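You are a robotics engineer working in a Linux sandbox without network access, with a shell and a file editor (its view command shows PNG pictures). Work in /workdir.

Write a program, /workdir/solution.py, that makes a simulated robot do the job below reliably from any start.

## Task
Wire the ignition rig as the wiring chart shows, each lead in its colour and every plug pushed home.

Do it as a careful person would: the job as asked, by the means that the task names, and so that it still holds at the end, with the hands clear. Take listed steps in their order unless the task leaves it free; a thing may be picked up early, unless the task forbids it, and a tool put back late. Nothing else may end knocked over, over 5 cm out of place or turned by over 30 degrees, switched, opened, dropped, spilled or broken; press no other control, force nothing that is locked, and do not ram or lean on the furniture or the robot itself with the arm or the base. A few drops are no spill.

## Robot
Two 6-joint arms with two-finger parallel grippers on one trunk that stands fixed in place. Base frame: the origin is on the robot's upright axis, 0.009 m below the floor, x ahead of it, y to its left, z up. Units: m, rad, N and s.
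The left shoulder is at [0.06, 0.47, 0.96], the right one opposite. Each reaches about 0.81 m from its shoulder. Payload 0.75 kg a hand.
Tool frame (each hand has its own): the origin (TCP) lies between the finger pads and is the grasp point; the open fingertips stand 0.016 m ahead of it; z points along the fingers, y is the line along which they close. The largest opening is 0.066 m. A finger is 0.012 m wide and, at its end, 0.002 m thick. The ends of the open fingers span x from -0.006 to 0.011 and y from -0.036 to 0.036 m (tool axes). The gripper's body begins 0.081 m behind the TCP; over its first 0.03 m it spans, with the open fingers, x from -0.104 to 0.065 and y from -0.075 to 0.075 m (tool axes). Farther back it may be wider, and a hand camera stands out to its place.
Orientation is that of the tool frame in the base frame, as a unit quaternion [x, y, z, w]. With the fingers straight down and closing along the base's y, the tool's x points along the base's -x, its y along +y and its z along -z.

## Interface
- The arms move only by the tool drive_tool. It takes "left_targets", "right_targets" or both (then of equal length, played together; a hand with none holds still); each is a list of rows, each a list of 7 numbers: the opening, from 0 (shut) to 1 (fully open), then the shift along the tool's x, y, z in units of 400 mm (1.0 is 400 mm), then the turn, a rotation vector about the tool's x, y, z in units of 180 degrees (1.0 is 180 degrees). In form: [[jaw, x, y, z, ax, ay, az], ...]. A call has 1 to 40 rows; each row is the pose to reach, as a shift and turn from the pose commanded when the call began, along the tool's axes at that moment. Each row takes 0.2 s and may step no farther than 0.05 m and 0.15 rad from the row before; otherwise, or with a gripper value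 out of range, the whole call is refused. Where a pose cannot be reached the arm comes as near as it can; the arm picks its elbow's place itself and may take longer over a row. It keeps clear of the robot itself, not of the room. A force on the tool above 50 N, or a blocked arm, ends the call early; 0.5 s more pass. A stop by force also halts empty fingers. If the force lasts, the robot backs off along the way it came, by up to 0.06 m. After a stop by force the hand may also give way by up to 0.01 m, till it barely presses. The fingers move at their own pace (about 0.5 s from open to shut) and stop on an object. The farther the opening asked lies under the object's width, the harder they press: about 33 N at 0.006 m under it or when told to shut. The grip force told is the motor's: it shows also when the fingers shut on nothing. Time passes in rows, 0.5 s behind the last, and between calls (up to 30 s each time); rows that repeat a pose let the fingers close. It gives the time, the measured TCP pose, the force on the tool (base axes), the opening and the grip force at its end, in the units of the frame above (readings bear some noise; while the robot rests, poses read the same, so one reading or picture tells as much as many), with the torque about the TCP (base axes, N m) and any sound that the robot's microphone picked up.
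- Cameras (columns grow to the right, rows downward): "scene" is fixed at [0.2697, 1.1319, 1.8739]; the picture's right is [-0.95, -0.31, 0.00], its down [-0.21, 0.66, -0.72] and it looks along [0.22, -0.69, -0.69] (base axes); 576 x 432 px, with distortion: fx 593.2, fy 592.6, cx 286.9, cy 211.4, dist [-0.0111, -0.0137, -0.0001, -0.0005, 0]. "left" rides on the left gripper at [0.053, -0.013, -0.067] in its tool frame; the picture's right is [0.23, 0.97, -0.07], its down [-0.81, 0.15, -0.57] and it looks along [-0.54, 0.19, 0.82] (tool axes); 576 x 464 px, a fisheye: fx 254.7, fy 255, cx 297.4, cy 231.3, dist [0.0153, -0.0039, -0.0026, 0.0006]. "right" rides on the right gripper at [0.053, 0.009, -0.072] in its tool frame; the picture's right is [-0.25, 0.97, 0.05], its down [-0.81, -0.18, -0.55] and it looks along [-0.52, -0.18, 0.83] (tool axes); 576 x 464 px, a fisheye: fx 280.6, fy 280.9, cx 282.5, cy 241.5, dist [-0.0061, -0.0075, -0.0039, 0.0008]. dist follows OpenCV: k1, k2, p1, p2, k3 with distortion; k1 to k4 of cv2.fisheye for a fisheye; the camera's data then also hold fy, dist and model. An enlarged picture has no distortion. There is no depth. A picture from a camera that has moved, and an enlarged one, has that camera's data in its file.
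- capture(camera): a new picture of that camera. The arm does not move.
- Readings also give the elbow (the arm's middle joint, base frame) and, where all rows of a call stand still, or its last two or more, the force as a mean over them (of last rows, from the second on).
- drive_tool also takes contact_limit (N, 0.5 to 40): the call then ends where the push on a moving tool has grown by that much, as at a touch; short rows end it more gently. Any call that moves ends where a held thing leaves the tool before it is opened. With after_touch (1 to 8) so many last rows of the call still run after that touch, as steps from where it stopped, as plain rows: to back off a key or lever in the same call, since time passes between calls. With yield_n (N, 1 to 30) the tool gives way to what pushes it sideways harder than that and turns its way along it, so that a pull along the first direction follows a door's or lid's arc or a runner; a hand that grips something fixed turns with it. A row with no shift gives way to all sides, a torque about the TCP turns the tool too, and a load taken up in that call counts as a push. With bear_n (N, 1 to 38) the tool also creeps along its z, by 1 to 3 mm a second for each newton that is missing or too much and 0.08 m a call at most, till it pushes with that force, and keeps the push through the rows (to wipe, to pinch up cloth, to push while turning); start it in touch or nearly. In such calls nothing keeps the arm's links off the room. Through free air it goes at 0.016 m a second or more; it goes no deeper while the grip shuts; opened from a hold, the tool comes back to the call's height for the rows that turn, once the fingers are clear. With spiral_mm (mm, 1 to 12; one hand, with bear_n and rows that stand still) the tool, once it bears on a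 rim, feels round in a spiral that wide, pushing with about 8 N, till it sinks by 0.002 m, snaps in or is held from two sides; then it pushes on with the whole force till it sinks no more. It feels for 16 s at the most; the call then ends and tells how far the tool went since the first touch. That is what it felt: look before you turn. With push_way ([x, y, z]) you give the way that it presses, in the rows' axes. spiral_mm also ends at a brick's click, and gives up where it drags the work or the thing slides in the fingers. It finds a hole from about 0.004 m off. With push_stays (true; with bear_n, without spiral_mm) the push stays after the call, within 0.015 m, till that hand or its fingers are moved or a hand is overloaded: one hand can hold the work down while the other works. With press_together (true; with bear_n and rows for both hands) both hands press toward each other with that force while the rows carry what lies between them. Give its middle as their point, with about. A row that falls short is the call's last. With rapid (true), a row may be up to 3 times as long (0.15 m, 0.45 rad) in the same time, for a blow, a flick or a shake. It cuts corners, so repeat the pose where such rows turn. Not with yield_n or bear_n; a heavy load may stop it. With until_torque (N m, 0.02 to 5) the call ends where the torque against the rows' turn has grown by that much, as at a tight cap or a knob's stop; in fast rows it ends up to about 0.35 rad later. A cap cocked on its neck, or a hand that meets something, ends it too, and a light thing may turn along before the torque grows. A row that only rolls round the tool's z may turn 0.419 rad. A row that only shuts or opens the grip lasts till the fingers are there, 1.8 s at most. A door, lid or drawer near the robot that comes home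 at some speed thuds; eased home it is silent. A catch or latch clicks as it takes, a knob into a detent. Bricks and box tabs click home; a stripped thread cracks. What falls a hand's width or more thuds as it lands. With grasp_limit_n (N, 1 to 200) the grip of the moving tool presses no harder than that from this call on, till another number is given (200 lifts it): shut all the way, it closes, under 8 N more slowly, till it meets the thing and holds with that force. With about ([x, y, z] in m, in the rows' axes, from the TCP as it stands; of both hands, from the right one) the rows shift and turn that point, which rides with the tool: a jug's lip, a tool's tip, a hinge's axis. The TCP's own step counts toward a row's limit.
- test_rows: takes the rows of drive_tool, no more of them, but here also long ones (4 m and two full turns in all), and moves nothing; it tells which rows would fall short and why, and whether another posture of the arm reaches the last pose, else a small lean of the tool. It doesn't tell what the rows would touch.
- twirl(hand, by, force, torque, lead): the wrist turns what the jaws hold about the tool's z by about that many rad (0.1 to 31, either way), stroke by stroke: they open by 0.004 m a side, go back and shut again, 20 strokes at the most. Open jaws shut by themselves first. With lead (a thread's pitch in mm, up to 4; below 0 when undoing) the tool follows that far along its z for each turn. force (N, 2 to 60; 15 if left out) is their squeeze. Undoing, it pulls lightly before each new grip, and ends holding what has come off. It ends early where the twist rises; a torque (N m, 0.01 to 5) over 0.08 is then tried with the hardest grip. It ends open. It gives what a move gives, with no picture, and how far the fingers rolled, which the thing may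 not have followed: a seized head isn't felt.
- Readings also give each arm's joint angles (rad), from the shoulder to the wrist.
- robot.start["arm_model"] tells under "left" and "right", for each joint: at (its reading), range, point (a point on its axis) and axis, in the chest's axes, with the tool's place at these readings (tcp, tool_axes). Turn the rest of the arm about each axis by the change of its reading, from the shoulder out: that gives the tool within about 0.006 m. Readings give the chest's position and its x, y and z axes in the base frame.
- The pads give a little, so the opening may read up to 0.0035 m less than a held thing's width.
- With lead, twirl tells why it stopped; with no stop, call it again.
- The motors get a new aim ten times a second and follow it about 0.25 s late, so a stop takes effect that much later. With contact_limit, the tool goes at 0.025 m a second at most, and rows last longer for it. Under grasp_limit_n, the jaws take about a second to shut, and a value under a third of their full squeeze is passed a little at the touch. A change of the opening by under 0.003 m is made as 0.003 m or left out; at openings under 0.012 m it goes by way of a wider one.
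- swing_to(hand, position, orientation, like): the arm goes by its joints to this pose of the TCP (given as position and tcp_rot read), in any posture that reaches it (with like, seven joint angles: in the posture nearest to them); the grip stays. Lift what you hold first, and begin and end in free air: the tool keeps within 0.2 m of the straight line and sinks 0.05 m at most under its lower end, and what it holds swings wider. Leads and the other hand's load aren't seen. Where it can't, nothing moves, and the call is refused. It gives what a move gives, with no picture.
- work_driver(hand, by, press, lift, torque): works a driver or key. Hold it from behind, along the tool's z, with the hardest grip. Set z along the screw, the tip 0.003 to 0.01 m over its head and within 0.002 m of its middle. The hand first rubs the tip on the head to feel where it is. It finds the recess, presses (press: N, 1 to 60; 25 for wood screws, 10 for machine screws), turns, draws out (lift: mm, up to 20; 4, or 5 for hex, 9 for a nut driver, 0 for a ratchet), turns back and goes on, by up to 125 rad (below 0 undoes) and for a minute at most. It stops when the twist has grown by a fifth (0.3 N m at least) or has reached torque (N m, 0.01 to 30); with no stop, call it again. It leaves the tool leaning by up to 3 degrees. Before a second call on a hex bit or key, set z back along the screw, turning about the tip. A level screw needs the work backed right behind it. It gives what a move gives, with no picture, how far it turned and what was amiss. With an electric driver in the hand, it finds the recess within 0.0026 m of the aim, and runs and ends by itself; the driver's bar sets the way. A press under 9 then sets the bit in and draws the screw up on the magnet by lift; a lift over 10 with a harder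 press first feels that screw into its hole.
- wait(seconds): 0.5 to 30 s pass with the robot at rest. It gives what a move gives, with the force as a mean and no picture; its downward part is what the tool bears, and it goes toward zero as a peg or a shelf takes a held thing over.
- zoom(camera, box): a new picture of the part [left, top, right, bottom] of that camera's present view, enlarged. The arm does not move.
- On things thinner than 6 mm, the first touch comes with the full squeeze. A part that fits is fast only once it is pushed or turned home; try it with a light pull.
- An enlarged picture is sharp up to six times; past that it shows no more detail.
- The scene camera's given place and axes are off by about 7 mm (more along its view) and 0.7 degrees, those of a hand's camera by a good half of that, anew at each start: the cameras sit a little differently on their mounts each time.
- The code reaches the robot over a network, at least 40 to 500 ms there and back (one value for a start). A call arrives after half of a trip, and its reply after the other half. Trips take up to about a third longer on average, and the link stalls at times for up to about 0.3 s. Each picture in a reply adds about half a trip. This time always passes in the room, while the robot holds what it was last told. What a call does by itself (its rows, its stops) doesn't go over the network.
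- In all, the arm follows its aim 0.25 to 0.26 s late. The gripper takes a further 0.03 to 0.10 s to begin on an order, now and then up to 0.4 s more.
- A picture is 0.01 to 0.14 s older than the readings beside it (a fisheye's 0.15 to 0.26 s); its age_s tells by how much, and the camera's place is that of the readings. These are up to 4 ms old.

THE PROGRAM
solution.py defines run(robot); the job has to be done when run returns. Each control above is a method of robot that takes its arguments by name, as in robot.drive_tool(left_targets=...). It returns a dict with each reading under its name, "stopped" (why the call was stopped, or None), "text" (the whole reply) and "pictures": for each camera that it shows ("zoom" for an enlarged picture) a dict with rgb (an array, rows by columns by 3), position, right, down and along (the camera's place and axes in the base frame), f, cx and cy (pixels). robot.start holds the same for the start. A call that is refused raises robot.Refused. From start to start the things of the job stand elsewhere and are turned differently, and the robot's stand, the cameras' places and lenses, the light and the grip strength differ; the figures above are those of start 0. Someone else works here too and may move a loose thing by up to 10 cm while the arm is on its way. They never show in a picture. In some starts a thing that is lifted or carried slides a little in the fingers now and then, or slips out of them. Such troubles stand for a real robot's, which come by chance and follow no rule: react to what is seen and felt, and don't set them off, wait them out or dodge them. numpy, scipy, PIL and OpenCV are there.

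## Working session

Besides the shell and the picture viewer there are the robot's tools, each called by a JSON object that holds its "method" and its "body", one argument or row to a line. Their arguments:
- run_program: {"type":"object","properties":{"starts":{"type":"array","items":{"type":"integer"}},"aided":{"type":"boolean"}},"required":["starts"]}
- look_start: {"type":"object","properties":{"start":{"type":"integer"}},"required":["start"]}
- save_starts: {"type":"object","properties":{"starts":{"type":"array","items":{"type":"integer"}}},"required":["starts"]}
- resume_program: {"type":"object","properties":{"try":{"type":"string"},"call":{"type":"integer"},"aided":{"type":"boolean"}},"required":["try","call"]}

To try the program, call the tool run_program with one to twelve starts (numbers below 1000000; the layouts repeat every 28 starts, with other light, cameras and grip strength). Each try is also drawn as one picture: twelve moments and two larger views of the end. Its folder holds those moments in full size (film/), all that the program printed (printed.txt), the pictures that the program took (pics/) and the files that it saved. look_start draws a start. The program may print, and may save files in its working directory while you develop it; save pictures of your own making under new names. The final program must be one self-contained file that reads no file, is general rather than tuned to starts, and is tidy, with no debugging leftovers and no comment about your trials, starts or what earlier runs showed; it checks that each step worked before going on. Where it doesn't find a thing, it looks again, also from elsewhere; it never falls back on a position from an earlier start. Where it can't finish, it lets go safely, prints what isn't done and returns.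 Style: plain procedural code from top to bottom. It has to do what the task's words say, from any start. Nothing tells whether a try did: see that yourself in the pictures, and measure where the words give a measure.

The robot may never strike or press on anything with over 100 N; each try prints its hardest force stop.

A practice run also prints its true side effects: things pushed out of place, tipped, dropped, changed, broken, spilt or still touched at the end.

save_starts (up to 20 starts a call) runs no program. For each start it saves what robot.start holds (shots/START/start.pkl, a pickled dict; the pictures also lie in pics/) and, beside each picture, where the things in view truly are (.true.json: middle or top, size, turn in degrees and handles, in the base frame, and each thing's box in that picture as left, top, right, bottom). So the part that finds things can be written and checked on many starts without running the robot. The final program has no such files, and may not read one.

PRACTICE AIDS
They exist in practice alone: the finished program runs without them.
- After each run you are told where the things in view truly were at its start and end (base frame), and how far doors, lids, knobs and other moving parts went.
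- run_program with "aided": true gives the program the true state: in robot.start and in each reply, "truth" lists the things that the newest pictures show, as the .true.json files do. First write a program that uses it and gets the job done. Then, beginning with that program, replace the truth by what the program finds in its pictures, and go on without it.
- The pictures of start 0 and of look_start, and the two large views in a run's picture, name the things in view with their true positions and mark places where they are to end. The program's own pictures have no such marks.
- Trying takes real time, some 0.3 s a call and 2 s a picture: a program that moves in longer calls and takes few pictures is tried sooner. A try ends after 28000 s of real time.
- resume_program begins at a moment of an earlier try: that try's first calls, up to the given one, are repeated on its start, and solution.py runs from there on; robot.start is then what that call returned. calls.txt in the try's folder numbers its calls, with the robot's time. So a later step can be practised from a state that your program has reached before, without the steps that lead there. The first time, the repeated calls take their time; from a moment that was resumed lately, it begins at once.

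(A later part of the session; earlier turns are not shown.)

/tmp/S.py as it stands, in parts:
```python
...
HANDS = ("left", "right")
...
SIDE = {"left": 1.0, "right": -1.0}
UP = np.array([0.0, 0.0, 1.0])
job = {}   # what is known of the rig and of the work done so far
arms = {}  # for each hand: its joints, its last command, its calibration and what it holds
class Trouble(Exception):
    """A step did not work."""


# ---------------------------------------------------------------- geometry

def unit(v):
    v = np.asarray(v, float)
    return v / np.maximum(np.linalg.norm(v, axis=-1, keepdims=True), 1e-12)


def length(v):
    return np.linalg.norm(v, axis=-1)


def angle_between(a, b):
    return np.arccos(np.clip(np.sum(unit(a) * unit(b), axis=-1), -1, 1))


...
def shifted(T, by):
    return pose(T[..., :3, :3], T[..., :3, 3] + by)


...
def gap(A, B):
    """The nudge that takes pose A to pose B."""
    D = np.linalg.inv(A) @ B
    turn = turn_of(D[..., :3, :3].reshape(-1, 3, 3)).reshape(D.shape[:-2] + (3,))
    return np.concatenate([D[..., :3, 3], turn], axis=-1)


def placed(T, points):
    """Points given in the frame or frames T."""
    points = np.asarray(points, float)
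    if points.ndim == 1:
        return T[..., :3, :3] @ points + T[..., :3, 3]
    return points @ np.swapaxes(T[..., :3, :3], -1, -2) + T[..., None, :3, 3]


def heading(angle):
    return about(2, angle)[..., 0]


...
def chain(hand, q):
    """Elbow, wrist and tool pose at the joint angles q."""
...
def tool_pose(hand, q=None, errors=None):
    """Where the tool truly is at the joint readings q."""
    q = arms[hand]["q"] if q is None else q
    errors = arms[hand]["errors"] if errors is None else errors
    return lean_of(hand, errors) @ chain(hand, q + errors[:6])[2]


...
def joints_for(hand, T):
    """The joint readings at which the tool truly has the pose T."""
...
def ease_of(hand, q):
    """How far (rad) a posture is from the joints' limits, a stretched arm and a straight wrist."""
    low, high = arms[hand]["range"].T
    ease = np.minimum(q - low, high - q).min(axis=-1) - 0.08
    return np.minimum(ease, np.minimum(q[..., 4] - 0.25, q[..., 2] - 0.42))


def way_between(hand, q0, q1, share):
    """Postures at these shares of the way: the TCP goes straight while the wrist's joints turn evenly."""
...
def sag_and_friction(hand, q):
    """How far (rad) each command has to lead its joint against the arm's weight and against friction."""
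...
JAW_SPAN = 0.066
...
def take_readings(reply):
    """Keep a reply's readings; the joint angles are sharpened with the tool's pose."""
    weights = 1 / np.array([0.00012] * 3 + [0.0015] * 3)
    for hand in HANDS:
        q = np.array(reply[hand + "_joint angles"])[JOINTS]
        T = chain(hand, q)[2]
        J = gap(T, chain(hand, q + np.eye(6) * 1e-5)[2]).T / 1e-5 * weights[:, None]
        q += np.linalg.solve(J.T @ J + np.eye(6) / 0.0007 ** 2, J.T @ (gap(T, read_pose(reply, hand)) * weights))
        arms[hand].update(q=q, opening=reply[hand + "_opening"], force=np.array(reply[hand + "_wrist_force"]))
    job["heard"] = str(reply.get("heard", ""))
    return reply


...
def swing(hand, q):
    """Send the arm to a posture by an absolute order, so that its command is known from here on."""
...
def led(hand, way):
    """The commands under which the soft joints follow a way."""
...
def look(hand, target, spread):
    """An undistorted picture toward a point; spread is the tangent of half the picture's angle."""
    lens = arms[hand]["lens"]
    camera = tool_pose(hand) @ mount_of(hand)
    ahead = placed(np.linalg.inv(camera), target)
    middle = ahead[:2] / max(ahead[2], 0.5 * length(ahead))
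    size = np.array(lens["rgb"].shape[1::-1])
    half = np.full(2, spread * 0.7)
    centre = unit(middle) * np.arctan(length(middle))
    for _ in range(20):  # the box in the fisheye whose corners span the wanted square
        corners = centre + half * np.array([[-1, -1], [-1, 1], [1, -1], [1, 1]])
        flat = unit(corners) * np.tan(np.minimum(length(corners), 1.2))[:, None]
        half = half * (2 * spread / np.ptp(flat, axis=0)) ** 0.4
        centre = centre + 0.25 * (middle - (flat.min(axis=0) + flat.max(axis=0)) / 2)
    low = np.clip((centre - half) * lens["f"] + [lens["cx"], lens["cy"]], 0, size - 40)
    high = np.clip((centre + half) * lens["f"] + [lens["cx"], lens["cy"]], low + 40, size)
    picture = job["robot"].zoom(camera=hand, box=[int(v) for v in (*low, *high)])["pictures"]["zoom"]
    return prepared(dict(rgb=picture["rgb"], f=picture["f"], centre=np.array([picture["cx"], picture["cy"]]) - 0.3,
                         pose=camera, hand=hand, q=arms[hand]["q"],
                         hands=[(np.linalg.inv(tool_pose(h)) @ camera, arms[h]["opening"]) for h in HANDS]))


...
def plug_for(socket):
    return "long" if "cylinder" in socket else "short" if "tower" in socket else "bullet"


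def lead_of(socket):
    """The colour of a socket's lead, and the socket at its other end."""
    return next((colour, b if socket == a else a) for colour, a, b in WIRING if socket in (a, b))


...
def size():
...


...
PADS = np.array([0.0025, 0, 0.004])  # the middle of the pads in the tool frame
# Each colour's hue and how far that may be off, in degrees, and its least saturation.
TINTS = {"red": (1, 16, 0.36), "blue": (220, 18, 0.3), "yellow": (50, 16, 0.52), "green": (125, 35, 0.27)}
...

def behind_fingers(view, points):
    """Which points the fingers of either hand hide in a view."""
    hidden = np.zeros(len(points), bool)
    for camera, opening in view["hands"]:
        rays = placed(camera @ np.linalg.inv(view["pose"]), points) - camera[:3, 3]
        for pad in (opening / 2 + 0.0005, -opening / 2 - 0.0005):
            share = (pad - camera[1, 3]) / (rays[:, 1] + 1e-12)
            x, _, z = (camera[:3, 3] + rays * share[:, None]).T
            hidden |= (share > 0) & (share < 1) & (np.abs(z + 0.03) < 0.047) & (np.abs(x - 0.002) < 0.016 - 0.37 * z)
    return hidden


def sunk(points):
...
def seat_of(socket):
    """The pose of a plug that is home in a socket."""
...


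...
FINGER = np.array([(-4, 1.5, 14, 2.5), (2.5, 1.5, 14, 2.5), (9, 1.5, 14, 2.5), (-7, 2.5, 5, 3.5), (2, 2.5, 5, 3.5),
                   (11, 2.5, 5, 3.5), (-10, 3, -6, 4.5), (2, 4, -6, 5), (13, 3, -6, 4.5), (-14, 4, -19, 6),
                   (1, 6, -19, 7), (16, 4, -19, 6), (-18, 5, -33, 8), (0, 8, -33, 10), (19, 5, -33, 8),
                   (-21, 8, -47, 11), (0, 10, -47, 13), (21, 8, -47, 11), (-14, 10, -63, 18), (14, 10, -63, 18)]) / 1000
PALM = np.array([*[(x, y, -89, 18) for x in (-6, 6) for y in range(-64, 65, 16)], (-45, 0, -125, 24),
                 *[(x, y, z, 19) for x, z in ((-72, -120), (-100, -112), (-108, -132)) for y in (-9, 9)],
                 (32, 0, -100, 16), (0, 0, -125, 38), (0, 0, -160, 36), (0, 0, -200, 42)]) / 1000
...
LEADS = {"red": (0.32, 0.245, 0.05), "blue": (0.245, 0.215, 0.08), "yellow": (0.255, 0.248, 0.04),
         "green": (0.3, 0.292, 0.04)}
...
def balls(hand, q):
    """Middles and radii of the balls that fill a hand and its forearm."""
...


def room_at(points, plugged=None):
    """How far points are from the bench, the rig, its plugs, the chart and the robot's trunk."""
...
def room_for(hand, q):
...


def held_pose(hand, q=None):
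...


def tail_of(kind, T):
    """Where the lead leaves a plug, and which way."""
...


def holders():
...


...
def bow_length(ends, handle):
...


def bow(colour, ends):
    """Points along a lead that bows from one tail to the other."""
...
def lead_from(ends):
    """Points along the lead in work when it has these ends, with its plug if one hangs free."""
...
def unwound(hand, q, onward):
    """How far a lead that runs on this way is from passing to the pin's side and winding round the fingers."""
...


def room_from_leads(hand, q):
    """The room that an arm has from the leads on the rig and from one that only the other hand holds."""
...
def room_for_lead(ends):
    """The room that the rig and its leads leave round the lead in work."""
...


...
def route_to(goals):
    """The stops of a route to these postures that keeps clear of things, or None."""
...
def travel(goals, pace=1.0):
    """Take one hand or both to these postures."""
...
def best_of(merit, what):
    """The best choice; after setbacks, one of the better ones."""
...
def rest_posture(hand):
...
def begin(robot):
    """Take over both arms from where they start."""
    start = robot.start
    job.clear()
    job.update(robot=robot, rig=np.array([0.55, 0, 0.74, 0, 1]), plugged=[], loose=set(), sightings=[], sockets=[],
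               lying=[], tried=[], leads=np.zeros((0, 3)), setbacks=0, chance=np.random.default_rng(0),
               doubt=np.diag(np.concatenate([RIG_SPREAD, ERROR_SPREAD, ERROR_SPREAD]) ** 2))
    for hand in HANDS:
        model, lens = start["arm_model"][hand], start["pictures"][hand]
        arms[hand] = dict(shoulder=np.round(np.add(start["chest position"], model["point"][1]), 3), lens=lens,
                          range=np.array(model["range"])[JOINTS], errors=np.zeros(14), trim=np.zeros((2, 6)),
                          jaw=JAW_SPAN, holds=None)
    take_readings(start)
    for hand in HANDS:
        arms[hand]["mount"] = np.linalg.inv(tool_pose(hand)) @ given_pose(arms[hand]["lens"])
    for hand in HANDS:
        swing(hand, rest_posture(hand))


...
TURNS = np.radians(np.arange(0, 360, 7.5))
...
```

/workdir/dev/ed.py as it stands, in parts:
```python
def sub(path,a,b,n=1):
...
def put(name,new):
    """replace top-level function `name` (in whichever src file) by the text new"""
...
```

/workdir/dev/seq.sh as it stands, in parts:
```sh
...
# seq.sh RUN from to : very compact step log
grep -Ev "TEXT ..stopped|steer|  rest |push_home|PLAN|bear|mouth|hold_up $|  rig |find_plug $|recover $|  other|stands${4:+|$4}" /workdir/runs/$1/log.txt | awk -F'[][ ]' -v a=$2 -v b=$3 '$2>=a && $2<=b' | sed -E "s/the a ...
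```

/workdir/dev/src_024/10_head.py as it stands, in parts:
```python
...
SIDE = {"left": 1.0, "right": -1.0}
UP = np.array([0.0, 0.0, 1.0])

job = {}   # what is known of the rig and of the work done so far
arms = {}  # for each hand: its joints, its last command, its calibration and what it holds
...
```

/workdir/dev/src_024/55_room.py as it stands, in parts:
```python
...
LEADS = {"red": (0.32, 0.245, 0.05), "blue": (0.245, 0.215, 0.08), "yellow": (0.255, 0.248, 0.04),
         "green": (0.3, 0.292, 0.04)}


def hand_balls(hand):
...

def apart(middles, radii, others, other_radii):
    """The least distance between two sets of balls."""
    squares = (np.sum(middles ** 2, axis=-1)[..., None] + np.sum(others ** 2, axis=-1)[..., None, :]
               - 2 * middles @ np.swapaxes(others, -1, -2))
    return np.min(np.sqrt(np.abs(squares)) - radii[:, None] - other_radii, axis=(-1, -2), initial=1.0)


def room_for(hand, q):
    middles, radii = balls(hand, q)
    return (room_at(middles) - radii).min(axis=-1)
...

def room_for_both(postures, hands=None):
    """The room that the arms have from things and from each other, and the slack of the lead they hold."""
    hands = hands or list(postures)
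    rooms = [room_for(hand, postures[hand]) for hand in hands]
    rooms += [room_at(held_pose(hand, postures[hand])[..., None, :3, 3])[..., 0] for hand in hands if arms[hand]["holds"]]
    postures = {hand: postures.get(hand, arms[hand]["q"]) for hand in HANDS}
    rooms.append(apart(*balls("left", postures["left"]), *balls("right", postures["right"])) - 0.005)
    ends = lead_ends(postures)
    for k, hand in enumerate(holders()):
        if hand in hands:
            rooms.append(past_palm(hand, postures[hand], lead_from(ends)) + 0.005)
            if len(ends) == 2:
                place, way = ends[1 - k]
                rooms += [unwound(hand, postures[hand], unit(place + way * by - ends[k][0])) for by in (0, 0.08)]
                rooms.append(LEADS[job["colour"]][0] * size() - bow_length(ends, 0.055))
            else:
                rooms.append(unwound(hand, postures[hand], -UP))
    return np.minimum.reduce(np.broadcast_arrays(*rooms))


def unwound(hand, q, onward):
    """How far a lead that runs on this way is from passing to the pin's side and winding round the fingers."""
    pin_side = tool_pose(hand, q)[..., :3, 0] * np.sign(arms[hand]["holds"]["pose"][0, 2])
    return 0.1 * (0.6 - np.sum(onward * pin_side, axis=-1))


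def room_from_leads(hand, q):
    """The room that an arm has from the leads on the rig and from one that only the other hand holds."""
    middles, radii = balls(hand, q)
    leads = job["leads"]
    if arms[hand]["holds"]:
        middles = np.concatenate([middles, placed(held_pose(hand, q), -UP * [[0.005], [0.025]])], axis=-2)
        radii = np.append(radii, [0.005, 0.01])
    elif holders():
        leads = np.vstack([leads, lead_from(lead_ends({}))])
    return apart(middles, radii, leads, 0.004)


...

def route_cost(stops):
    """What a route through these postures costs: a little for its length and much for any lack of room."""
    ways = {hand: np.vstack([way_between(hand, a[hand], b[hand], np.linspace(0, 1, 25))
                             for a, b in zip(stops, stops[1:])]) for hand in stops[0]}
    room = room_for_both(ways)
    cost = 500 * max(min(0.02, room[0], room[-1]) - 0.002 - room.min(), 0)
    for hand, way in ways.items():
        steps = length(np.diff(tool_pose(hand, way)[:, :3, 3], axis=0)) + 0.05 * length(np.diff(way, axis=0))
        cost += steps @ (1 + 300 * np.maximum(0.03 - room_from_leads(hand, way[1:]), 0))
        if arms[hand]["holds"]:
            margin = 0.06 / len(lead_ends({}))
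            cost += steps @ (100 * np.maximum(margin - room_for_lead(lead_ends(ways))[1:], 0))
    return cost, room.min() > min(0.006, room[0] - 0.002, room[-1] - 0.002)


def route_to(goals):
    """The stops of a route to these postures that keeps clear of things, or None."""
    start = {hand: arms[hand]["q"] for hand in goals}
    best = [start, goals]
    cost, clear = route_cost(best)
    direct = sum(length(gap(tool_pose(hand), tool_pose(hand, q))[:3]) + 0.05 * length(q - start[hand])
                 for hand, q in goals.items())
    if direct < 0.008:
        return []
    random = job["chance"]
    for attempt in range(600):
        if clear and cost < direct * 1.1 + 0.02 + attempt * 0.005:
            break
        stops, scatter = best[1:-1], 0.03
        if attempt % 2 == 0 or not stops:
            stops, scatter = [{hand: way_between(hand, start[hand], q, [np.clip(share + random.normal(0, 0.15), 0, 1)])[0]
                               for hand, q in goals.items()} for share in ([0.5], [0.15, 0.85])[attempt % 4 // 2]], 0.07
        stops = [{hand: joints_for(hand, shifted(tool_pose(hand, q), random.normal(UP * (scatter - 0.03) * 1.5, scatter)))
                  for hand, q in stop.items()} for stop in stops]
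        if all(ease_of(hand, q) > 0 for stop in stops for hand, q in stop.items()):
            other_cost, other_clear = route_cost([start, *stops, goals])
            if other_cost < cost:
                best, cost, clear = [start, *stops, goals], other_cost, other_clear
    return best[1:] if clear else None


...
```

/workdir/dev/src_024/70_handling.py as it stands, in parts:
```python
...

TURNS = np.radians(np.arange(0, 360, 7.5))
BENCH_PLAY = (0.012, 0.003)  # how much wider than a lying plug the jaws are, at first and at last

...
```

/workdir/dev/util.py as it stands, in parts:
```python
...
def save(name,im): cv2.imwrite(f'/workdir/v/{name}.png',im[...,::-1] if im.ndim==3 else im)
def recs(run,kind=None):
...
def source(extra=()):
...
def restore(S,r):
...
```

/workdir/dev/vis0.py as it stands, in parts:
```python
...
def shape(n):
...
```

View /workdir/v/views.png

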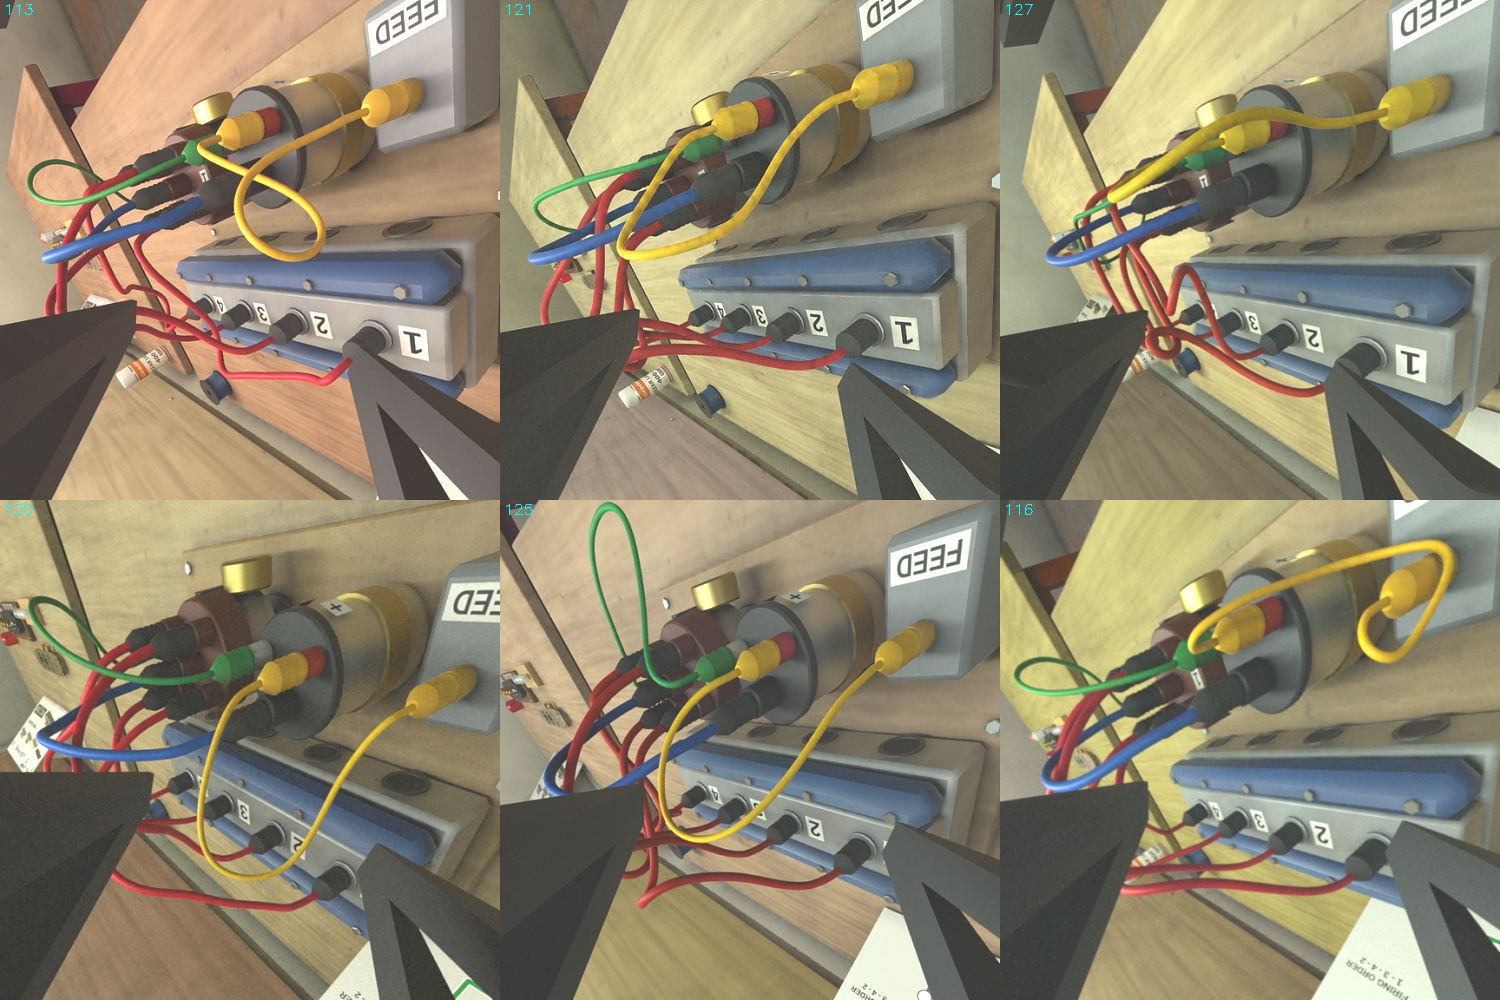

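```bash
cd /workdir; cat runs/02[2-4]_*/log.txt | grep TEXT | sed -E 's/^\[[^]]*\] //; s/[-0-9.]+/N/g' | cut -c1-230 | sort | uniq -c | sort -rn | head -20; grep -H "pop" runs/024_*/log.txt | cut -c10-90; cat dev/t5.py; cat dev/ed.py
```

```text
    298 TEXT ['heard: snap']
     45 TEXT ['stopped in row N (right hand): the force on the tool passed its limit at N N (the readings are from after the stop); the commanded pose is now the measured one']
      9 TEXT ['stopped in row N (left hand): the force on the tool passed its limit at N N (the readings are from after the stop); the commanded pose is now the measured one']
      7 TEXT ['heard: pop']
      4 TEXT ['heard: thud']
      2 TEXT ['heard: thud', 'stopped in row N (right hand): the held thing left the tool; the commanded pose is now the measured one']
      1 TEXT ['stopped in row N (right hand): the arm was blocked; the commanded pose is now the measured one']
      1 TEXT ['stopped in row N (right hand): the arm was blocked (hand on something outside); the commanded pose is now the measured one']
      1 TEXT ['stopped in row N (left hand): the held thing left the tool; the commanded pose is now the measured one']
      1 TEXT ["right hand out of reach, approached as far as the arm can: row N (row N: the arm can't take that pose from this posture; short by N m and N rad)"]
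      1 TEXT ["left hand out of reach, approached as far as the arm can: row N (row N: the arm would meet the robot's body; short by N m and N rad)"]
start114/log.txt:[1362 2136s r4023] TEXT ['heard: pop']
start115/log.txt:[1025 2250s r4145] TEXT ['heard: pop']
start119/log.txt:[1112 2691s r4366] TEXT ['heard: pop']
start119/log.txt:[1118 2700s r4388] TEXT ['heard: pop']
start138/log.txt:[294 635s r990] TEXT ['heard: pop']
# offline smoke test of planning-only functions with stubbed motion
from util import *
import time
S=source()
V=len(sys.argv)>2
r=[x for x in recs('010_start18','mark') if x['name']=='cal'][0]
RIGS=pickle.load(open('rigs.pkl','rb'))
rng=np.random.default_rng(1);dist=[0]
def move(goals,pace=1):
    for h,q in goals.items():
        dist[0]+=S.length(q-S.arms[h]['q']);S.arms[h]['q']=np.array(q)
        if V: print('   move',h,S.tool_pose(h)[:3,3].round(2),'z',S.tool_pose(h)[:3,2].round(1),'x',S.tool_pose(h)[:3,0].round(1),np.round(q,1))
S.move=move
def set_jaw(h,o,**k): S.arms[h]['jaw']=o; S.arms[h]['opening']=o if o else S.arms[h]['opening']-.009
S.set_jaw=set_jaw
S.check_hold=lambda *h:1
S.wait=lambda s:None
def take(hand,plug,held,before,*a):
    S.travel({hand:before})
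    grasp=S.pose(S.axes(plug["pose"][:3, 2], S.tool_pose(hand, before)[:3, 1]), plug["pose"][:3, 3]) @ np.linalg.inv(held)
    S.move_to(hand,grasp);set_jaw(hand,S.width_at(plug['kind'],S.is_by_pin(plug['kind'],held))+.007); set_jaw(hand,0); S.arms[hand]['holds']=dict(kind=plug['kind'],pose=held,by_pin=S.is_by_pin(plug['kind'],held))
S.take=take
S.look=lambda *a:None
S.follow_rig=lambda h:S.watch(h,S.on_rig([-.07,0,.1]),.16,.32,S.heading(0))
def plugs_near(v,kind,colour,near):
    return [dict(kind=kind,pose=S.pose(S.axes([*rng.normal(0,.45 if colour=='red' else .1,2),-1],[0,1,0]),near-S.UP*.03+rng.normal(0,.025,3)))] if S.holders() else []
S.plugs_near=plugs_near;S.at_rest=lambda h,p,r:p
S.refit=lambda v,p,*a:p;S.refit_freely=lambda v,p:p;S.colour_of=lambda *a:None
LY=[]
def mk(kind,colour,lead,x,y,head):
    way=S.heading(head+S.job['rig'][3]);LY.append(dict(kind=kind,colour=colour,lead=lead,fit=.95,pose=S.pose(S.axes(way,S.UP),S.on_rig([x,y,S.PLUGS[kind]['radius']])+way*.035)))
def scatter():
    LY.clear()
    for sd in (1,-1):
        for k,x in enumerate((-.07,.045)):
            a=-sd*1.57+rng.normal(0,.4);mk('long','red',(sd,k),x,.29*sd,a);mk('short','red',(sd,k),x-.05,.29*sd,a)
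        for x in (-.19,-.27): mk('bullet','yellow' if sd>0 else 'green',sd,x,.28*sd,-sd*1.57+rng.normal(0,.4))
        mk('short','blue',0,-.28,.13*sd,sd*1.57+rng.normal(0,.3))
S.plugs_on_bench=lambda v,t:[p for p in LY if S.length(S.grip_point(p)-t)<.19]
def close_on(h,kind,T):
    held=np.linalg.inv(S.tool_pose(h))@T;held=S.pose(S.axes(held[:3,2]*[1,0,1],[0,1,0]),held[:3,3]*[1,0,1]);bp=S.is_by_pin(kind,held)
    S.arms[h].update(jaw=0,opening=S.width_at(kind,bp)-.002,holds=dict(kind=kind,pose=held,by_pin=bp))
    p=min(LY,key=lambda p:S.length(p['pose'][:3,3]-T[:3,3]));LY[:]=[o for o in LY if o['lead']!=p['lead']];print('[%s%s %.0f]'%(kind,' pin'*int(bp),1e3*S.bite_of(held)),end='')
S.close_on=close_on
_ld=S.lay_down
def lay_down(h):
    kind=S.arms[h]['holds']['kind'];_ld(h);sd=S.SIDE[h];k=rng.random();c=S.job['colour']
    mk(kind,c,k,-.24,.4*sd,2.7*sd);mk({'short':'long','long':'short'}[kind] if c=='red' else kind,c,k,-.06,.33*sd,-.4*sd+rng.normal(0,.6))
S.lay_down=lay_down
def plug_in(h,s,turn):
    S.move_to(h,S.over_socket(h,s,turn,-S.measure(S.plug_for(s),'pin')));S.job['plugged'].append(s)
    S.let_go(h,.009);S.travel({h:S.rest_posture(h)})
S.plug_in=plug_in
for n in ('pick_up','take_hanging','let_hang','bring_both','bring_one','hand_over','lay_down'):
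    def w(*a,f=getattr(S,n),n=n):
        t=time.time();dist[0]=0;print(n[:8],*[x[0].upper() for x in a[:1] if isinstance(x,str)],end='\n' if V else '');r=f(*a);print('(%.0f); '%dist[0],end='');return r
    setattr(S,n,w)
_tr=S.travel
def travel(goals,pace=1):
    try: _tr(goals,pace)
    except S.Trouble:
        for h,g in goals.items() if V else ():
            way=S.way_between(h,S.arms[h]['q'],g,np.linspace(0,1,9));ends=S.lead_ends({h:way});P={k:S.arms[k]['q'] for k in S.HANDS};P[h]=way
            mm=lambda v:np.round(v*1000).astype(int)
            print('\n  FAIL',sys._getframe(1).f_code.co_name,h,way[0].round(1),g.round(1),S.tool_pose(h,way[[0,-1]])[:,:3,3].round(2).tolist(),'room',mm(S.room_for(h,way)),'arms',mm(S.apart(*S.balls('left',P['left']),*S.balls('right',P['right']))),*(('unw',mm(S.unwound(h,way,-S.UP)),'palm',mm(S.past_palm(h,way,S.lead_from(ends)))) if S.arms[h]['holds'] else ()))
        raise
S.travel=travel
for s in map(int,sys.argv[1].split(',')):
    restore(S,r);print('\nSTART',s)
    for h in S.HANDS: S.arms[h].update(trim=np.zeros((2,6)),holds=None)
    S.job.update(robot=type('R',(),dict(Refused=KeyError)),loose=set(),plugged=[],sockets=[],lying=[],tried=[],leads=np.zeros((0,3)),setbacks=0,chance=np.random.default_rng(0),rig=np.array(RIGS[s]))
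    scatter()
    for step in S.plan_wiring():
        print('\n',step[0],end=': ')
        try: S.wire(*step)
        except S.Trouble as e:
            print('TROUBLE',e,end='')
            for h in S.HANDS: S.arms[h].update(holds=None,q=S.rest_posture(h))
            S.job['plugged']=list({*S.job['plugged'],*S.job['sockets']})

def sub(path,a,b,n=1):
    path='/workdir/src/'+path+'.py' if '/' not in path else path
    s=open(path).read()
    assert a in s,(path,a[:60])
    open(path,'w').write(s.replace(a,b) if n==0 else s.replace(a,b,n))
def put(name,new):
    """replace top-level function `name` (in whichever src file) by the text new"""
    import glob,re
    for p in sorted(glob.glob('/workdir/src/*.py')):
        s=open(p).read();m=re.search(r'^def %s\(.*?(?=^\S|\Z)'%name,s,re.S|re.M)
        if m:
            open(p,'w').write(s[:m.start()]+(new.strip('\n')+'\n\n\n' if new else '')+s[m.end():]);return
    raise KeyError(name)
```

```bash
cd /workdir/dev; cat > t33.py <<'E'
# deviation at the end of moves
from util import *
S=source();D={0:[],1:[]}
for d in sorted(glob.glob('../runs/%s_*'%sys.argv[1])):
    run=d.split('/')[-1];last={};big=[]
    for r in recs(run):
        if r['kind']=='mark': restore(S,r);name=r['name']
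        if r['kind']=='send' and S.arms and r['n']>60:
            for h,a in r['arms'].items():
                sag,fr=S.sag_and_friction(h,a['q']);goal=a['command']-sag-a['trim'][0]-(fr+a['trim'][1])*a['going']
                T=S.tool_pose(h,a['q']);g=S.gap(T,S.tool_pose(h,goal))
                if h in last and S.length(T[:3,3]-last[h])>0.02:
                    D[int(a['opening']<0.0225)].append((S.length(g[:3])*1000,S.length(g[3:])*1000))
                    if S.length(g[:3])>0.007: big.append('%d%s%s:%.0f'%(r['n'],h[0],'*'*int(a['opening']<0.0225),S.length(g[:3])*1000))
                last[h]=T[:3,3]
    print(run[9:],' '.join(big))
for k in D: print(k,len(D[k]),np.percentile(D[k],[50,90,97,99],axis=0).round(1).T)
E
python t33.py 024
```

```text
113 303r*:7
114 72l*:9 233l*:10 521r:8 607r*:15 608r*:11 712r*:10 713r*:8 816r*:9 817r*:9 920r*:10 1024r*:10 1025r*:8 1128r*:9 1129r*:8 1232r*:10 1233r*:8 1337r*:40 1644l*:7 1677r*:11 1678r*:8
115 304l:10 324r*:39 1030r:137 1058r:156
116 336l*:9 336r*:32
119 526l*:19 838r:38 847l*:9 964r:32 1010l:8 1012r:37 1017l:7 1024l:7 1051l:7 1076l:15 1077l:12 1083l:15 1084l:14 1090l:18 1091l:15 1097l:19 1098l:18 1100r:50 1104l:21 1150l*:9 1154l:8
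120 
121 157l*:12 833l:10
122 69l*:9 297l*:9 312l:7 334l*:9 335l*:8 339l*:9 345l:10 371l:8 375l:8 388l:8 404l:7 431l:7 594l*:21 597l*:8 622l:9 623l:8 647l:8 648l:9 704l*:7 724l*:10 735l*:7 790l*:8 791l*:8 846l*:9 872l*:9 938l:11 939l:10 971l*:7 995l*:7 1113l*:12 1116l*:7 1220l*:7 1527l*:7 1647l*:8
125 
127 66l*:8 195l:7 300l*:9
134 348r*:21 349r*:22 490r*:8
138 165l:7 186l:9 187l:9 193l:11 194l:11 200l:13 201l:14 207l:18 208l:16 214l:18 215l:20 258l:8 259l:8 265l:11 266l:12 272l:14 273l:14 279l:17 280l:16 319l*:8 368l*:8 385l*:9 408l:8 410l:7 424l*:9 477l*:8
0 2197 [[ 1.4  3.2  6.6 13.9]
 [ 5.3 10.5 17.9 29.7]]
1 1428 [[ 1.7  4.3  7.9 10.1]
 [ 6.4 12.2 17.2 24. ]]
```

```bash
cd /workdir/dev; cat > e25.py <<'E'
from ed import *
sub('10_head','''    """A step did not work."""
''','''    """A step did not work."""


class Caught(Trouble):
    """Something has held an arm back."""
''')
sub('10_head','''def angle_between(a, b):
    return np.arccos(np.clip(np.sum(unit(a) * unit(b), axis=-1), -1, 1))''','''def dot(a, b):
    return np.sum(a * b, axis=-1)


def angle_between(a, b):
    return np.arccos(np.clip(dot(unit(a), unit(b)), -1, 1))''')
sub('20_arm','''job["heard"] = str(reply.get("heard", ""))''','''job["heard"] += str(reply.get("heard", ""))''')
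sub('30_pictures','''    picture = job["robot"].zoom(camera=hand, box=[int(v) for v in (*low, *high)])["pictures"]["zoom"]
''','''    reply = job["robot"].zoom(camera=hand, box=[int(v) for v in (*low, *high)])
    job["heard"] += str(reply.get("heard", ""))
    picture = reply["pictures"]["zoom"]
''')
put('send','''
def relax(hand):
    """Command the arm to where it is."""
    swing(hand, arms[hand]["q"] + sag_and_friction(hand, arms[hand]["q"])[0])


def send(commands, **options):
    """Play lists of joint commands, for one hand or both, as rows."""
    jump = max(np.abs(postures[0] - arms[hand]["command"]).sum() for hand, postures in commands.items())
    rows = {}
    for hand, postures in commands.items():
        arm = arms[hand]
        run_up = np.linspace(arm["command"], postures[0], min(int(jump / 0.06), 6) + 2)[1:-1]
        steps = gap(chain(hand, arm["command"])[2], chain(hand, [*run_up, *postures])[2]) / ([0.4] * 3 + [np.pi] * 3)
        rows[hand + "_targets"] = [[min(arm["jaw"] / JAW_SPAN, 1.0), *step] for step in steps.tolist()]
    reply = take_readings(job["robot"].drive_tool(**rows, **options))
    lost = [hand for hand in holders() if arms[hand]["opening"] < 0.55 * arms[hand]["holds"]["opening"]]
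    for hand in lost:
        arms[hand]["holds"] = None
    for hand, postures in commands.items():
        arms[hand]["command"] = np.array(postures[-1])
        if reply["stopped"] or "out of reach" in reply["text"]:
            relax(hand)
    if lost:
        raise Trouble("a plug has left the %s hand" % lost[0])
    if reply["stopped"]:
        raise Caught("the arm was %s" % reply["stopped"])
''')
put('move','''
def move(goals, pace=1.0, give=0.02):
    """Take one hand or both to these postures, starting and ending gently; give is how far a tool may stay behind."""
    starts = {hand: arms[hand]["q"] for hand in goals}
    count = 1
    for hand, goal in goals.items():
        T = chain(hand, way_between(hand, starts[hand], goal, np.linspace(0, 1, 21)))[2]
        steps = gap(T[:-1], T[1:]) * 20
        need = max(length(steps[:, :3]).max() / 0.022, length(steps[:, 3:]).max() / 0.075)
        count = max(count, int(np.ceil(max(need / pace, 2 * np.sqrt(need / pace)))))
        if need > 1.4 or not arms[hand]["holds"]:  # what was learnt of a lead's pull holds only close by
            arms[hand]["trim"] = np.clip(arms[hand]["trim"], -0.007, 0.007)
    legs = int(np.ceil(count / 34))
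    t = np.linspace(0, 1, int(np.ceil(count / legs)) + 1)[1:]
    for leg in range(legs):
        share = (leg + t * t * (3 - 2 * t)) / legs
        send({hand: led(hand, way_between(hand, starts[hand], goal, share)) for hand, goal in goals.items()})
    job["twist"] = twisted(job["twist"], starts, {})
    for hand, goal in goals.items():
        arm = arms[hand]
        if length(gap(tool_pose(hand), tool_pose(hand, goal))[:3]) > give:
            relax(hand)
            raise Caught("the %s arm fell short" % hand)
        short = goal - arm["q"]
        slight = np.clip(short, -0.006, 0.006)
        most = np.array([[0.035], [0.007]])
        arm["trim"] = np.clip(arm["trim"] * 0.98 + [0.7 * short - 0.45 * slight, 0.2 * slight * arm["going"]], -most, most)
''')
sub('60_setup','''setbacks=0, chance=np.random.default_rng(0),
''','''setbacks=0, chance=np.random.default_rng(0),
               heard="", twist=0.0,
''')
put('behind_fingers','''
def behind_fingers(view, points):
    """Which points the fingers of either hand hide in a view."""
    hidden = np.zeros(len(points), bool)
    for camera, opening in view["hands"]:
        ray = camera[:3, 3], placed(camera @ np.linalg.inv(view["pose"]), points)
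        for side in (1, -1):
            start, end = ((p * [1, side, 1] - [0, opening / 2, 0]) @ WEDGE[:, :3].T - WEDGE[:, 3] for p in ray)
            share = start / (start - end + 1e-12)
            hidden |= share.max(axis=1, where=end < start, initial=0) < share.min(axis=1, where=end > start, initial=1)
    return hidden
''')
sub('50_plugs','''# Each colour's hue''','''# The faces of a finger, with y counted from its pad: outward direction and offset.
WEDGE = np.array([(0, -1, 0, -0.0005), (0, 1, 0.25, 0.007), (1, 0, 0.37, 0.018), (-1, 0, 0.37, 0.014),
                  (0, 0, 1, 0.017), (0, 0, -1, 0.04)])
# Each colour's hue''')
E
python e25.py; cat > t34.py <<'E'
from util import *
S=source();ims=[]
for a in sys.argv[1:]:
    run,ns=a.split(':');V=recs(run,'view')
    for n in map(int,ns.split(',')):
        r=min(V,key=lambda r:abs(r['n']-n));v=restore(S,r);H,W=v['rgb'].shape[:2]
        uv=np.dstack(np.meshgrid(np.arange(0,W,2),np.arange(0,H,2))).reshape(-1,2)
        P=S.placed(v['pose'],np.column_stack([(uv-v['centre'])/v['f'],np.ones(len(uv))])*.5)
        m=S.behind_fingers(v,P).reshape((H+1)//2,-1).astype(np.uint8);im=np.clip(v['rgb']*1.6,0,255).astype(np.uint8)
        cv2.drawContours(im,[c*2 for c in cv2.findContours(m,1,1)[0]],-1,(0,255,255),1)
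        side=380;k=side/max(H,W);im=cv2.resize(im,None,fx=k,fy=k,interpolation=cv2.INTER_AREA);c=np.zeros((side,side,3),np.uint8);c[:im.shape[0],:im.shape[1]]=im;ims.append(c)
while len(ims)%4: ims.append(ims[0]*0)
save('views',np.vstack([np.hstack(ims[i:i+4]) for i in range(0,len(ims),4)]))
E
python t34.py 024_start114:522,525,540,565,574,596 024_start122:728,330
```

```text
(no output)
```

View /workdir/v/views.png

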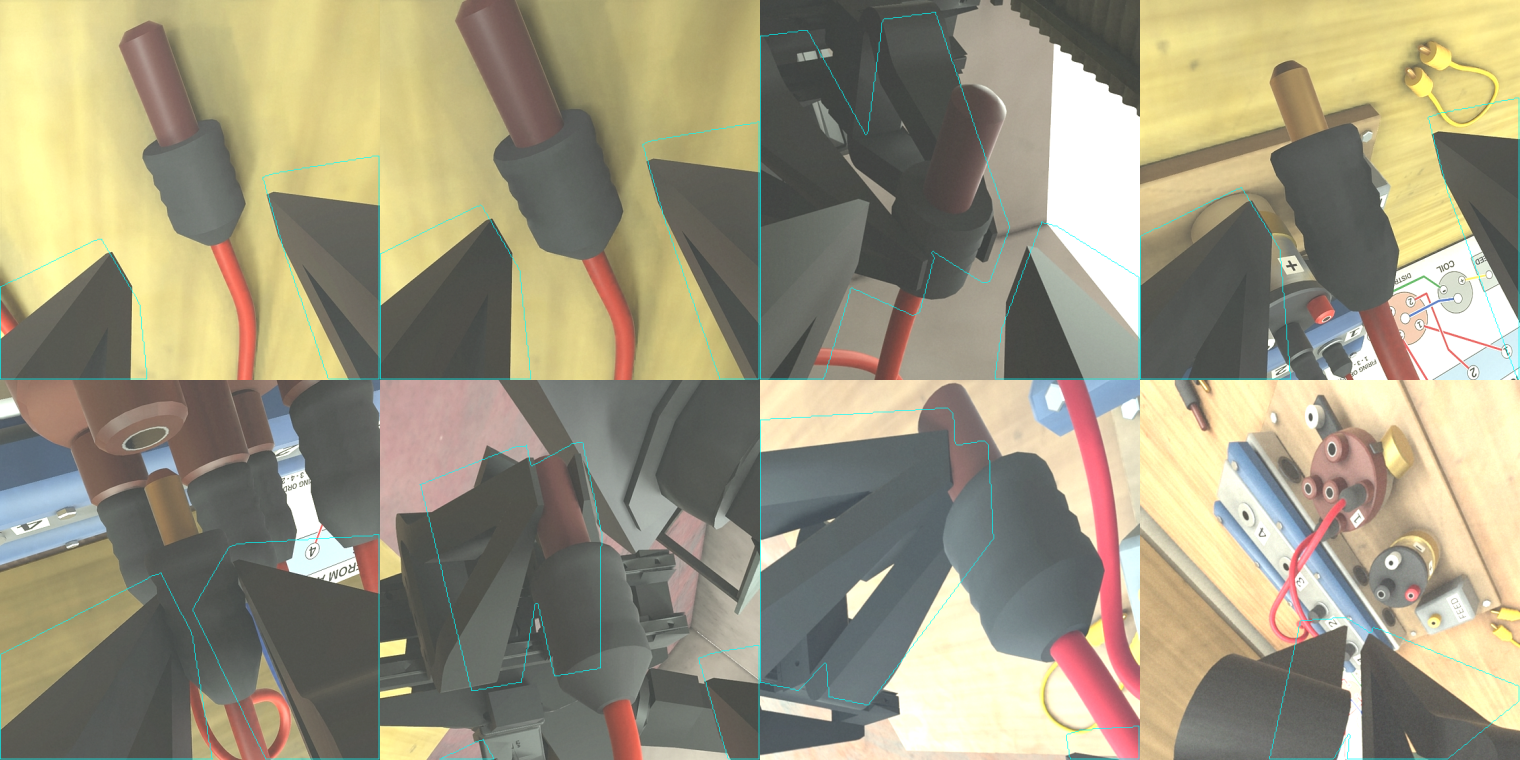

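```bash
cd /workdir/dev; cat > e26.py <<'E'
from ed import *
put('apart','''
def apart(middles, radii, others, other_radii):
    """The least distance between two sets of balls."""
    squares = np.sum(others ** 2, axis=-1)[..., None, :] - 2 * middles @ np.swapaxes(others, -1, -2)
    if np.ndim(other_radii) == 0:
        squares = squares.min(axis=-1, keepdims=True, initial=1.0)
    distances = np.sqrt(np.abs(squares + np.sum(middles ** 2, axis=-1)[..., None]))
    return np.min(distances - radii[:, None] - other_radii, axis=(-1, -2))
''')
put('lead_ends','''
def all_holds():
    return {hand: arms[hand]["holds"] for hand in holders()}


def lead_ends(postures, holds=None):
    """The tails of the lead in work, for its plugs that are in a hand or in a socket."""
    return ([tail_of(hold["kind"], tool_pose(hand, postures.get(hand)) @ hold["pose"])
             for hand, hold in (holds or all_holds()).items()]
            + [tail_of(plug_for(name), seat_of(name)) for name in job["sockets"] if name in job["plugged"]])
''')
put('arch','''
def sail(points):
    """A lead's points and more between them and its chord: what reaches in there may catch the lead."""
    chord = np.linspace(points[..., 0, :], points[..., -1, :], points.shape[-2], axis=-2)
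    return np.concatenate([points] + [(chord + (points - chord) * share)[..., 3:-3:2, :] for share in (0.65, 0.3)], axis=-2)


def arch(socket):
    """Points along and under a socket's lead when both its plugs are home."""
    colour, partner = lead_of(socket)
    return sail(bow(colour, [tail_of(plug_for(name), seat_of(name)) for name in (socket, partner)]))
''')
put('past_palm','''
def spinor(hand, q):
    """The tool's orientation as a complex 2 by 2 matrix, which unlike a rotation matrix tells a full turn from none."""
    U = np.eye(2)
    for axis, angle in zip((2, 1, 1, 2, 1, 2), np.moveaxis(q, -1, 0)[..., None, None]):
        half = angle / 2 * (1 if axis == 1 else -SIDE[hand])
        U = U @ (np.cos(half) * np.eye(2) - 1j * np.sin(half) * PAULI[axis])
    return U


def twisted(twist, before, after, holds=None):
    """What becomes of the lead's twist (rad) as the hands go from some postures to others. A free end untwists it."""
    holds = holds or all_holds()
    if not holds or len(lead_ends({}, holds)) != 2:
        return 0.0
    carried = []
    for postures in (before, after):
        ends = lead_ends(postures, holds)
        first, second = [*(spinor(hand, postures.get(hand, arms[hand]["q"])) for hand in holds), np.eye(2)][:2]
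        along = unit(np.diff(bow(job["colour"], ends)[..., ::3, :], axis=-2))
        for way in (ends[0][1], *np.moveaxis(along, -2, 0), -ends[1][1]):
            first = (np.eye(2) + np.tensordot(way, PAULI, 1)) @ first
        carried.append(np.linalg.inv(second) @ first)
    return 2 * np.angle(np.exp(0.5j * twist) * np.sum(carried[0].conj() * carried[1], axis=(-1, -2)))


def twist_cost(twist):
    """A lead that is twisted by much more than a quarter turn throws loops."""
    return 0.7 * np.maximum(np.abs(twist) - 0.8, 0) ** 2


def past_palm(hand, q, lead):
    """How far a lead passes from the body of a hand, on which it could get caught."""
    middles, radii = balls(hand, q)
    return apart(middles[..., 2 * len(FINGER):, :], radii[2 * len(FINGER):], lead, 0)
''')
sub('55_room','''         "green": (0.3, 0.292, 0.04)}
''','''         "green": (0.3, 0.292, 0.04)}
PAULI = np.array([[[0, 1], [1, 0]], [[0, -1j], [1j, 0]], [[1, 0], [0, -1]]])
''')
put('room_for_both','''
def rooms_of(postures, hands=None):
    """The room that the arms have from things, each other and the lead they hold, and that lead's slack."""
    hands = hands or list(postures)
    rooms = [room_for(hand, postures[hand]) for hand in hands]
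    rooms += [room_at(held_pose(hand, postures[hand])[..., None, :3, 3])[..., 0] for hand in hands if arms[hand]["holds"]]
    postures = {hand: postures.get(hand, arms[hand]["q"]) for hand in HANDS}
    rooms.append(apart(*balls("left", postures["left"]), *balls("right", postures["right"])) - 0.005)
    ends = lead_ends(postures)
    for k, hand in enumerate(holders()):
        if hand in hands:
            rooms.append(past_palm(hand, postures[hand], lead_from(ends)) + 0.005)
            if len(ends) == 2:
                place, way = ends[1 - k]
                rooms += [unwound(hand, postures[hand], unit(place + way * by - ends[k][0])) for by in (0, 0.08)]
                rooms.append(LEADS[job["colour"]][0] * size() - bow_length(ends, 0.055))
            else:
                rooms.append(unwound(hand, postures[hand], -UP))
    return np.array(np.broadcast_arrays(*rooms))


def room_for_both(postures, hands=None):
    return rooms_of(postures, hands).min(axis=0)
''')
sub('55_room','np.sum(onward * pin_side, axis=-1)','dot(onward, pin_side)')
sub('55_room','leads = np.vstack([leads, lead_from(lead_ends({}))])','leads = np.vstack([leads, sail(lead_from(lead_ends({})))])')
put('route_cost','''
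def route_cost(stops):
    """What a route through these postures costs, a little for its length and much for any lack of room, and if it is clear."""
    ways = {hand: np.vstack([way_between(hand, a[hand], b[hand], np.linspace(0, 1, 25))
                             for a, b in zip(stops, stops[1:])]) for hand in stops[0]}
    rooms = rooms_of(ways)
    least, at_ends = rooms.min(axis=1), np.minimum(rooms[:, 0], rooms[:, -1])
    cost = 500 * np.maximum(np.minimum(at_ends, 0.02) - 0.002 - least, 0).sum()
    for hand, way in ways.items():
        steps = length(np.diff(tool_pose(hand, way)[:, :3, 3], axis=0)) + 0.05 * length(np.diff(way, axis=0))
        risk = 300 * np.maximum(0.03 - room_from_leads(hand, way), 0)
        if arms[hand]["holds"]:
            ends = lead_ends(ways)
            risk += 100 * np.maximum(0.06 / len(ends) - room_for_lead(ends), 0)
            risk += 600 * np.maximum(0.015 - past_palm(hand, way, sail(lead_from(ends))), 0)
        cost += steps @ (1 + risk[1:])
    return cost, least.min() > min(0.006, at_ends.min() - 0.002) and np.all(least > np.minimum(0.002, at_ends - 0.002))
''')
sub('55_room','''def route_to(goals):
    """The stops of a route to these postures that keeps clear of things, or None."""
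    start = {hand: arms[hand]["q"] for hand in goals}
''','''def route_to(goals, start=None):
    """The stops of a route to these postures that keeps clear of things, or None."""
    start = start or {hand: arms[hand]["q"] for hand in goals}
''')
sub('55_room','gap(tool_pose(hand), tool_pose(hand, q))[:3]) + 0.05','gap(tool_pose(hand, start[hand]), tool_pose(hand, q))[:3]) + 0.05')
put('follow','''
def legs_of(start, stop):
    """The postures at which to pause on a way: every few centimetres where a lead might be hanging on a hand."""
    ways = {hand: way_between(hand, start[hand], stop[hand], np.linspace(0, 1, 61)) for hand in stop}
    strain = np.zeros(60)
    for hand, way in ways.items():
        room = room_from_leads(hand, way[:-1])
        steps = length(np.diff(placed(tool_pose(hand, way), PALM[:, :3]), axis=0)).max(axis=1)
        strain = np.maximum(strain, steps * (room < 0.12) * (min(job["closest"], room.min()) < 0.03))
        job["closest"] = min(job["closest"], room.min())
    pauses = np.flatnonzero(np.diff(np.cumsum(strain[:-3]) // 0.04)) + 1
    return [{hand: way[k] for hand, way in ways.items()} for k in pauses] + [stop]


def follow(route, pace):
    """Go along a route. If something holds an arm back, return to the start."""
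    if route is None:
        raise Trouble("no clear way was found for the arms")
    trail = [{hand: arms[hand]["q"] for hand in stop} for stop in route[:1]]
    job["closest"] = 1.0
    try:
        for stop in route:
            for leg in legs_of(trail[-1], stop):
                move(leg, pace, 0.02 if set(stop) & set(holders()) else 0.012)
            trail.append(stop)
    except Caught:
        for stop in reversed(trail):
            move(stop, 0.4)
        raise
''')
put('merits','''
def retire(hand):
    """Take an empty hand to its rest; from among leads, first straight out by the way that frees it soonest."""
    rest = {hand: rest_posture(hand)}
    if room_from_leads(hand, arms[hand]["q"]) < 0.025:
        ways = np.array([unit(heading(turn) + UP * rise) for turn in TURNS[::3] for rise in (-0.3, 0, 0.4, 1, 3)])
        q = joints_for(hand, shifted(tool_pose(hand), ways[:, None] * np.linspace(0, 0.1, 11)[:, None]))
        room, ease = room_for_both({hand: q}), ease_of(hand, q)
        free = np.cumprod((ease >= np.minimum(ease[:, :1], -0.05)) & (room > np.minimum(room[:, :1], 0.008) - 0.002), axis=1)
        last = free.sum(axis=1) - 1
        q = np.where(free[..., None], q, q[np.arange(len(q)), last][:, None])
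        merit = 100 * np.minimum(room_from_leads(hand, q), 0.05).mean(axis=1) + 0.2 * last
        for _ in range(4):
            k = best_of(merit, "draw a hand out")
            onward = route_to(rest, {hand: q[k, -1]})
            try:
                follow(None if onward is None else [{hand: q[k, -1]}, *onward], 0.7)
                return
            except Trouble as trouble:
                print("Another way out is tried: %s." % trouble)
                merit -= 10 * np.maximum(1.2 - angle_between(ways, ways[k]), 0)
    travel(rest)


def merits(hand, poses, least):
    """Postures for choices (first axis) of several stages (second axis), and how good each choice is."""
    q = joints_for(hand, poses)
    ease = ease_of(hand, q).min(axis=1)
    merit = np.full(len(q), -np.inf)
    able = (ease > 0) & (np.ptp(q, axis=1).max(axis=1) < 1.5)
    if able.any():
        room = (room_for(hand, q[able]) - least).min(axis=1)
        merit[able] = np.where(room > 0, 3 * room / (np.abs(room) + 0.005) + np.minimum(ease[able], 0.35) * 4
                               + 40 * np.minimum(room_from_leads(hand, q[able]), 0.03).mean(axis=1)
                               - 0.1 * length(q[able, 0] - arms[hand]["q"]), -np.inf)
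    return q, merit
''')
sub('70_handling','TURNS = np.radians(np.arange(0, 360, 7.5))\n','')
sub('10_head','UP = np.array([0.0, 0.0, 1.0])\n','UP = np.array([0.0, 0.0, 1.0])\nTURNS = np.radians(np.arange(0, 360, 7.5))\n')
import re,glob
for f in ('70_handling','80_plugging','90_main'):
    p='/workdir/src/%s.py'%f;s=open(p).read()
    s=re.sub(r'travel\(\{([^:]+): rest_posture\(\1\)\}\)',r'retire(\1)',s);open(p,'w').write(s)
E
python e26.py; grep -n "retire\|rest_posture" ../src/*
```

```text
../src/55_room.py:304:def retire(hand):
../src/55_room.py:306:    rest = {hand: rest_posture(hand)}
../src/60_setup.py:9:def rest_posture(hand):
../src/60_setup.py:30:        swing(hand, rest_posture(hand))
../src/60_setup.py:38:        move({OTHER[hand]: rest_posture(OTHER[hand])})
../src/60_setup.py:50:    move({OTHER[hand]: rest_posture(OTHER[hand])})
../src/70_handling.py:147:    retire(OTHER[hand])
../src/70_handling.py:283:    retire(hand)
../src/70_handling.py:375:            other_merit += 200 * np.minimum(room_for_both({giver: giving[:, 1], hand: rest_posture(hand)}, [giver]) - 0.02, 0)
../src/70_handling.py:382:        retire(hand)
../src/80_plugging.py:203:    retire(hand)
../src/90_main.py:11:    retire(OTHER[hand])
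../src/90_main.py:27:    retire(hands[1])
../src/90_main.py:80:            retire(hand)
../src/90_main.py:96:                retire(hand)
../src/90_main.py:153:            retire(OTHER[hand])
```

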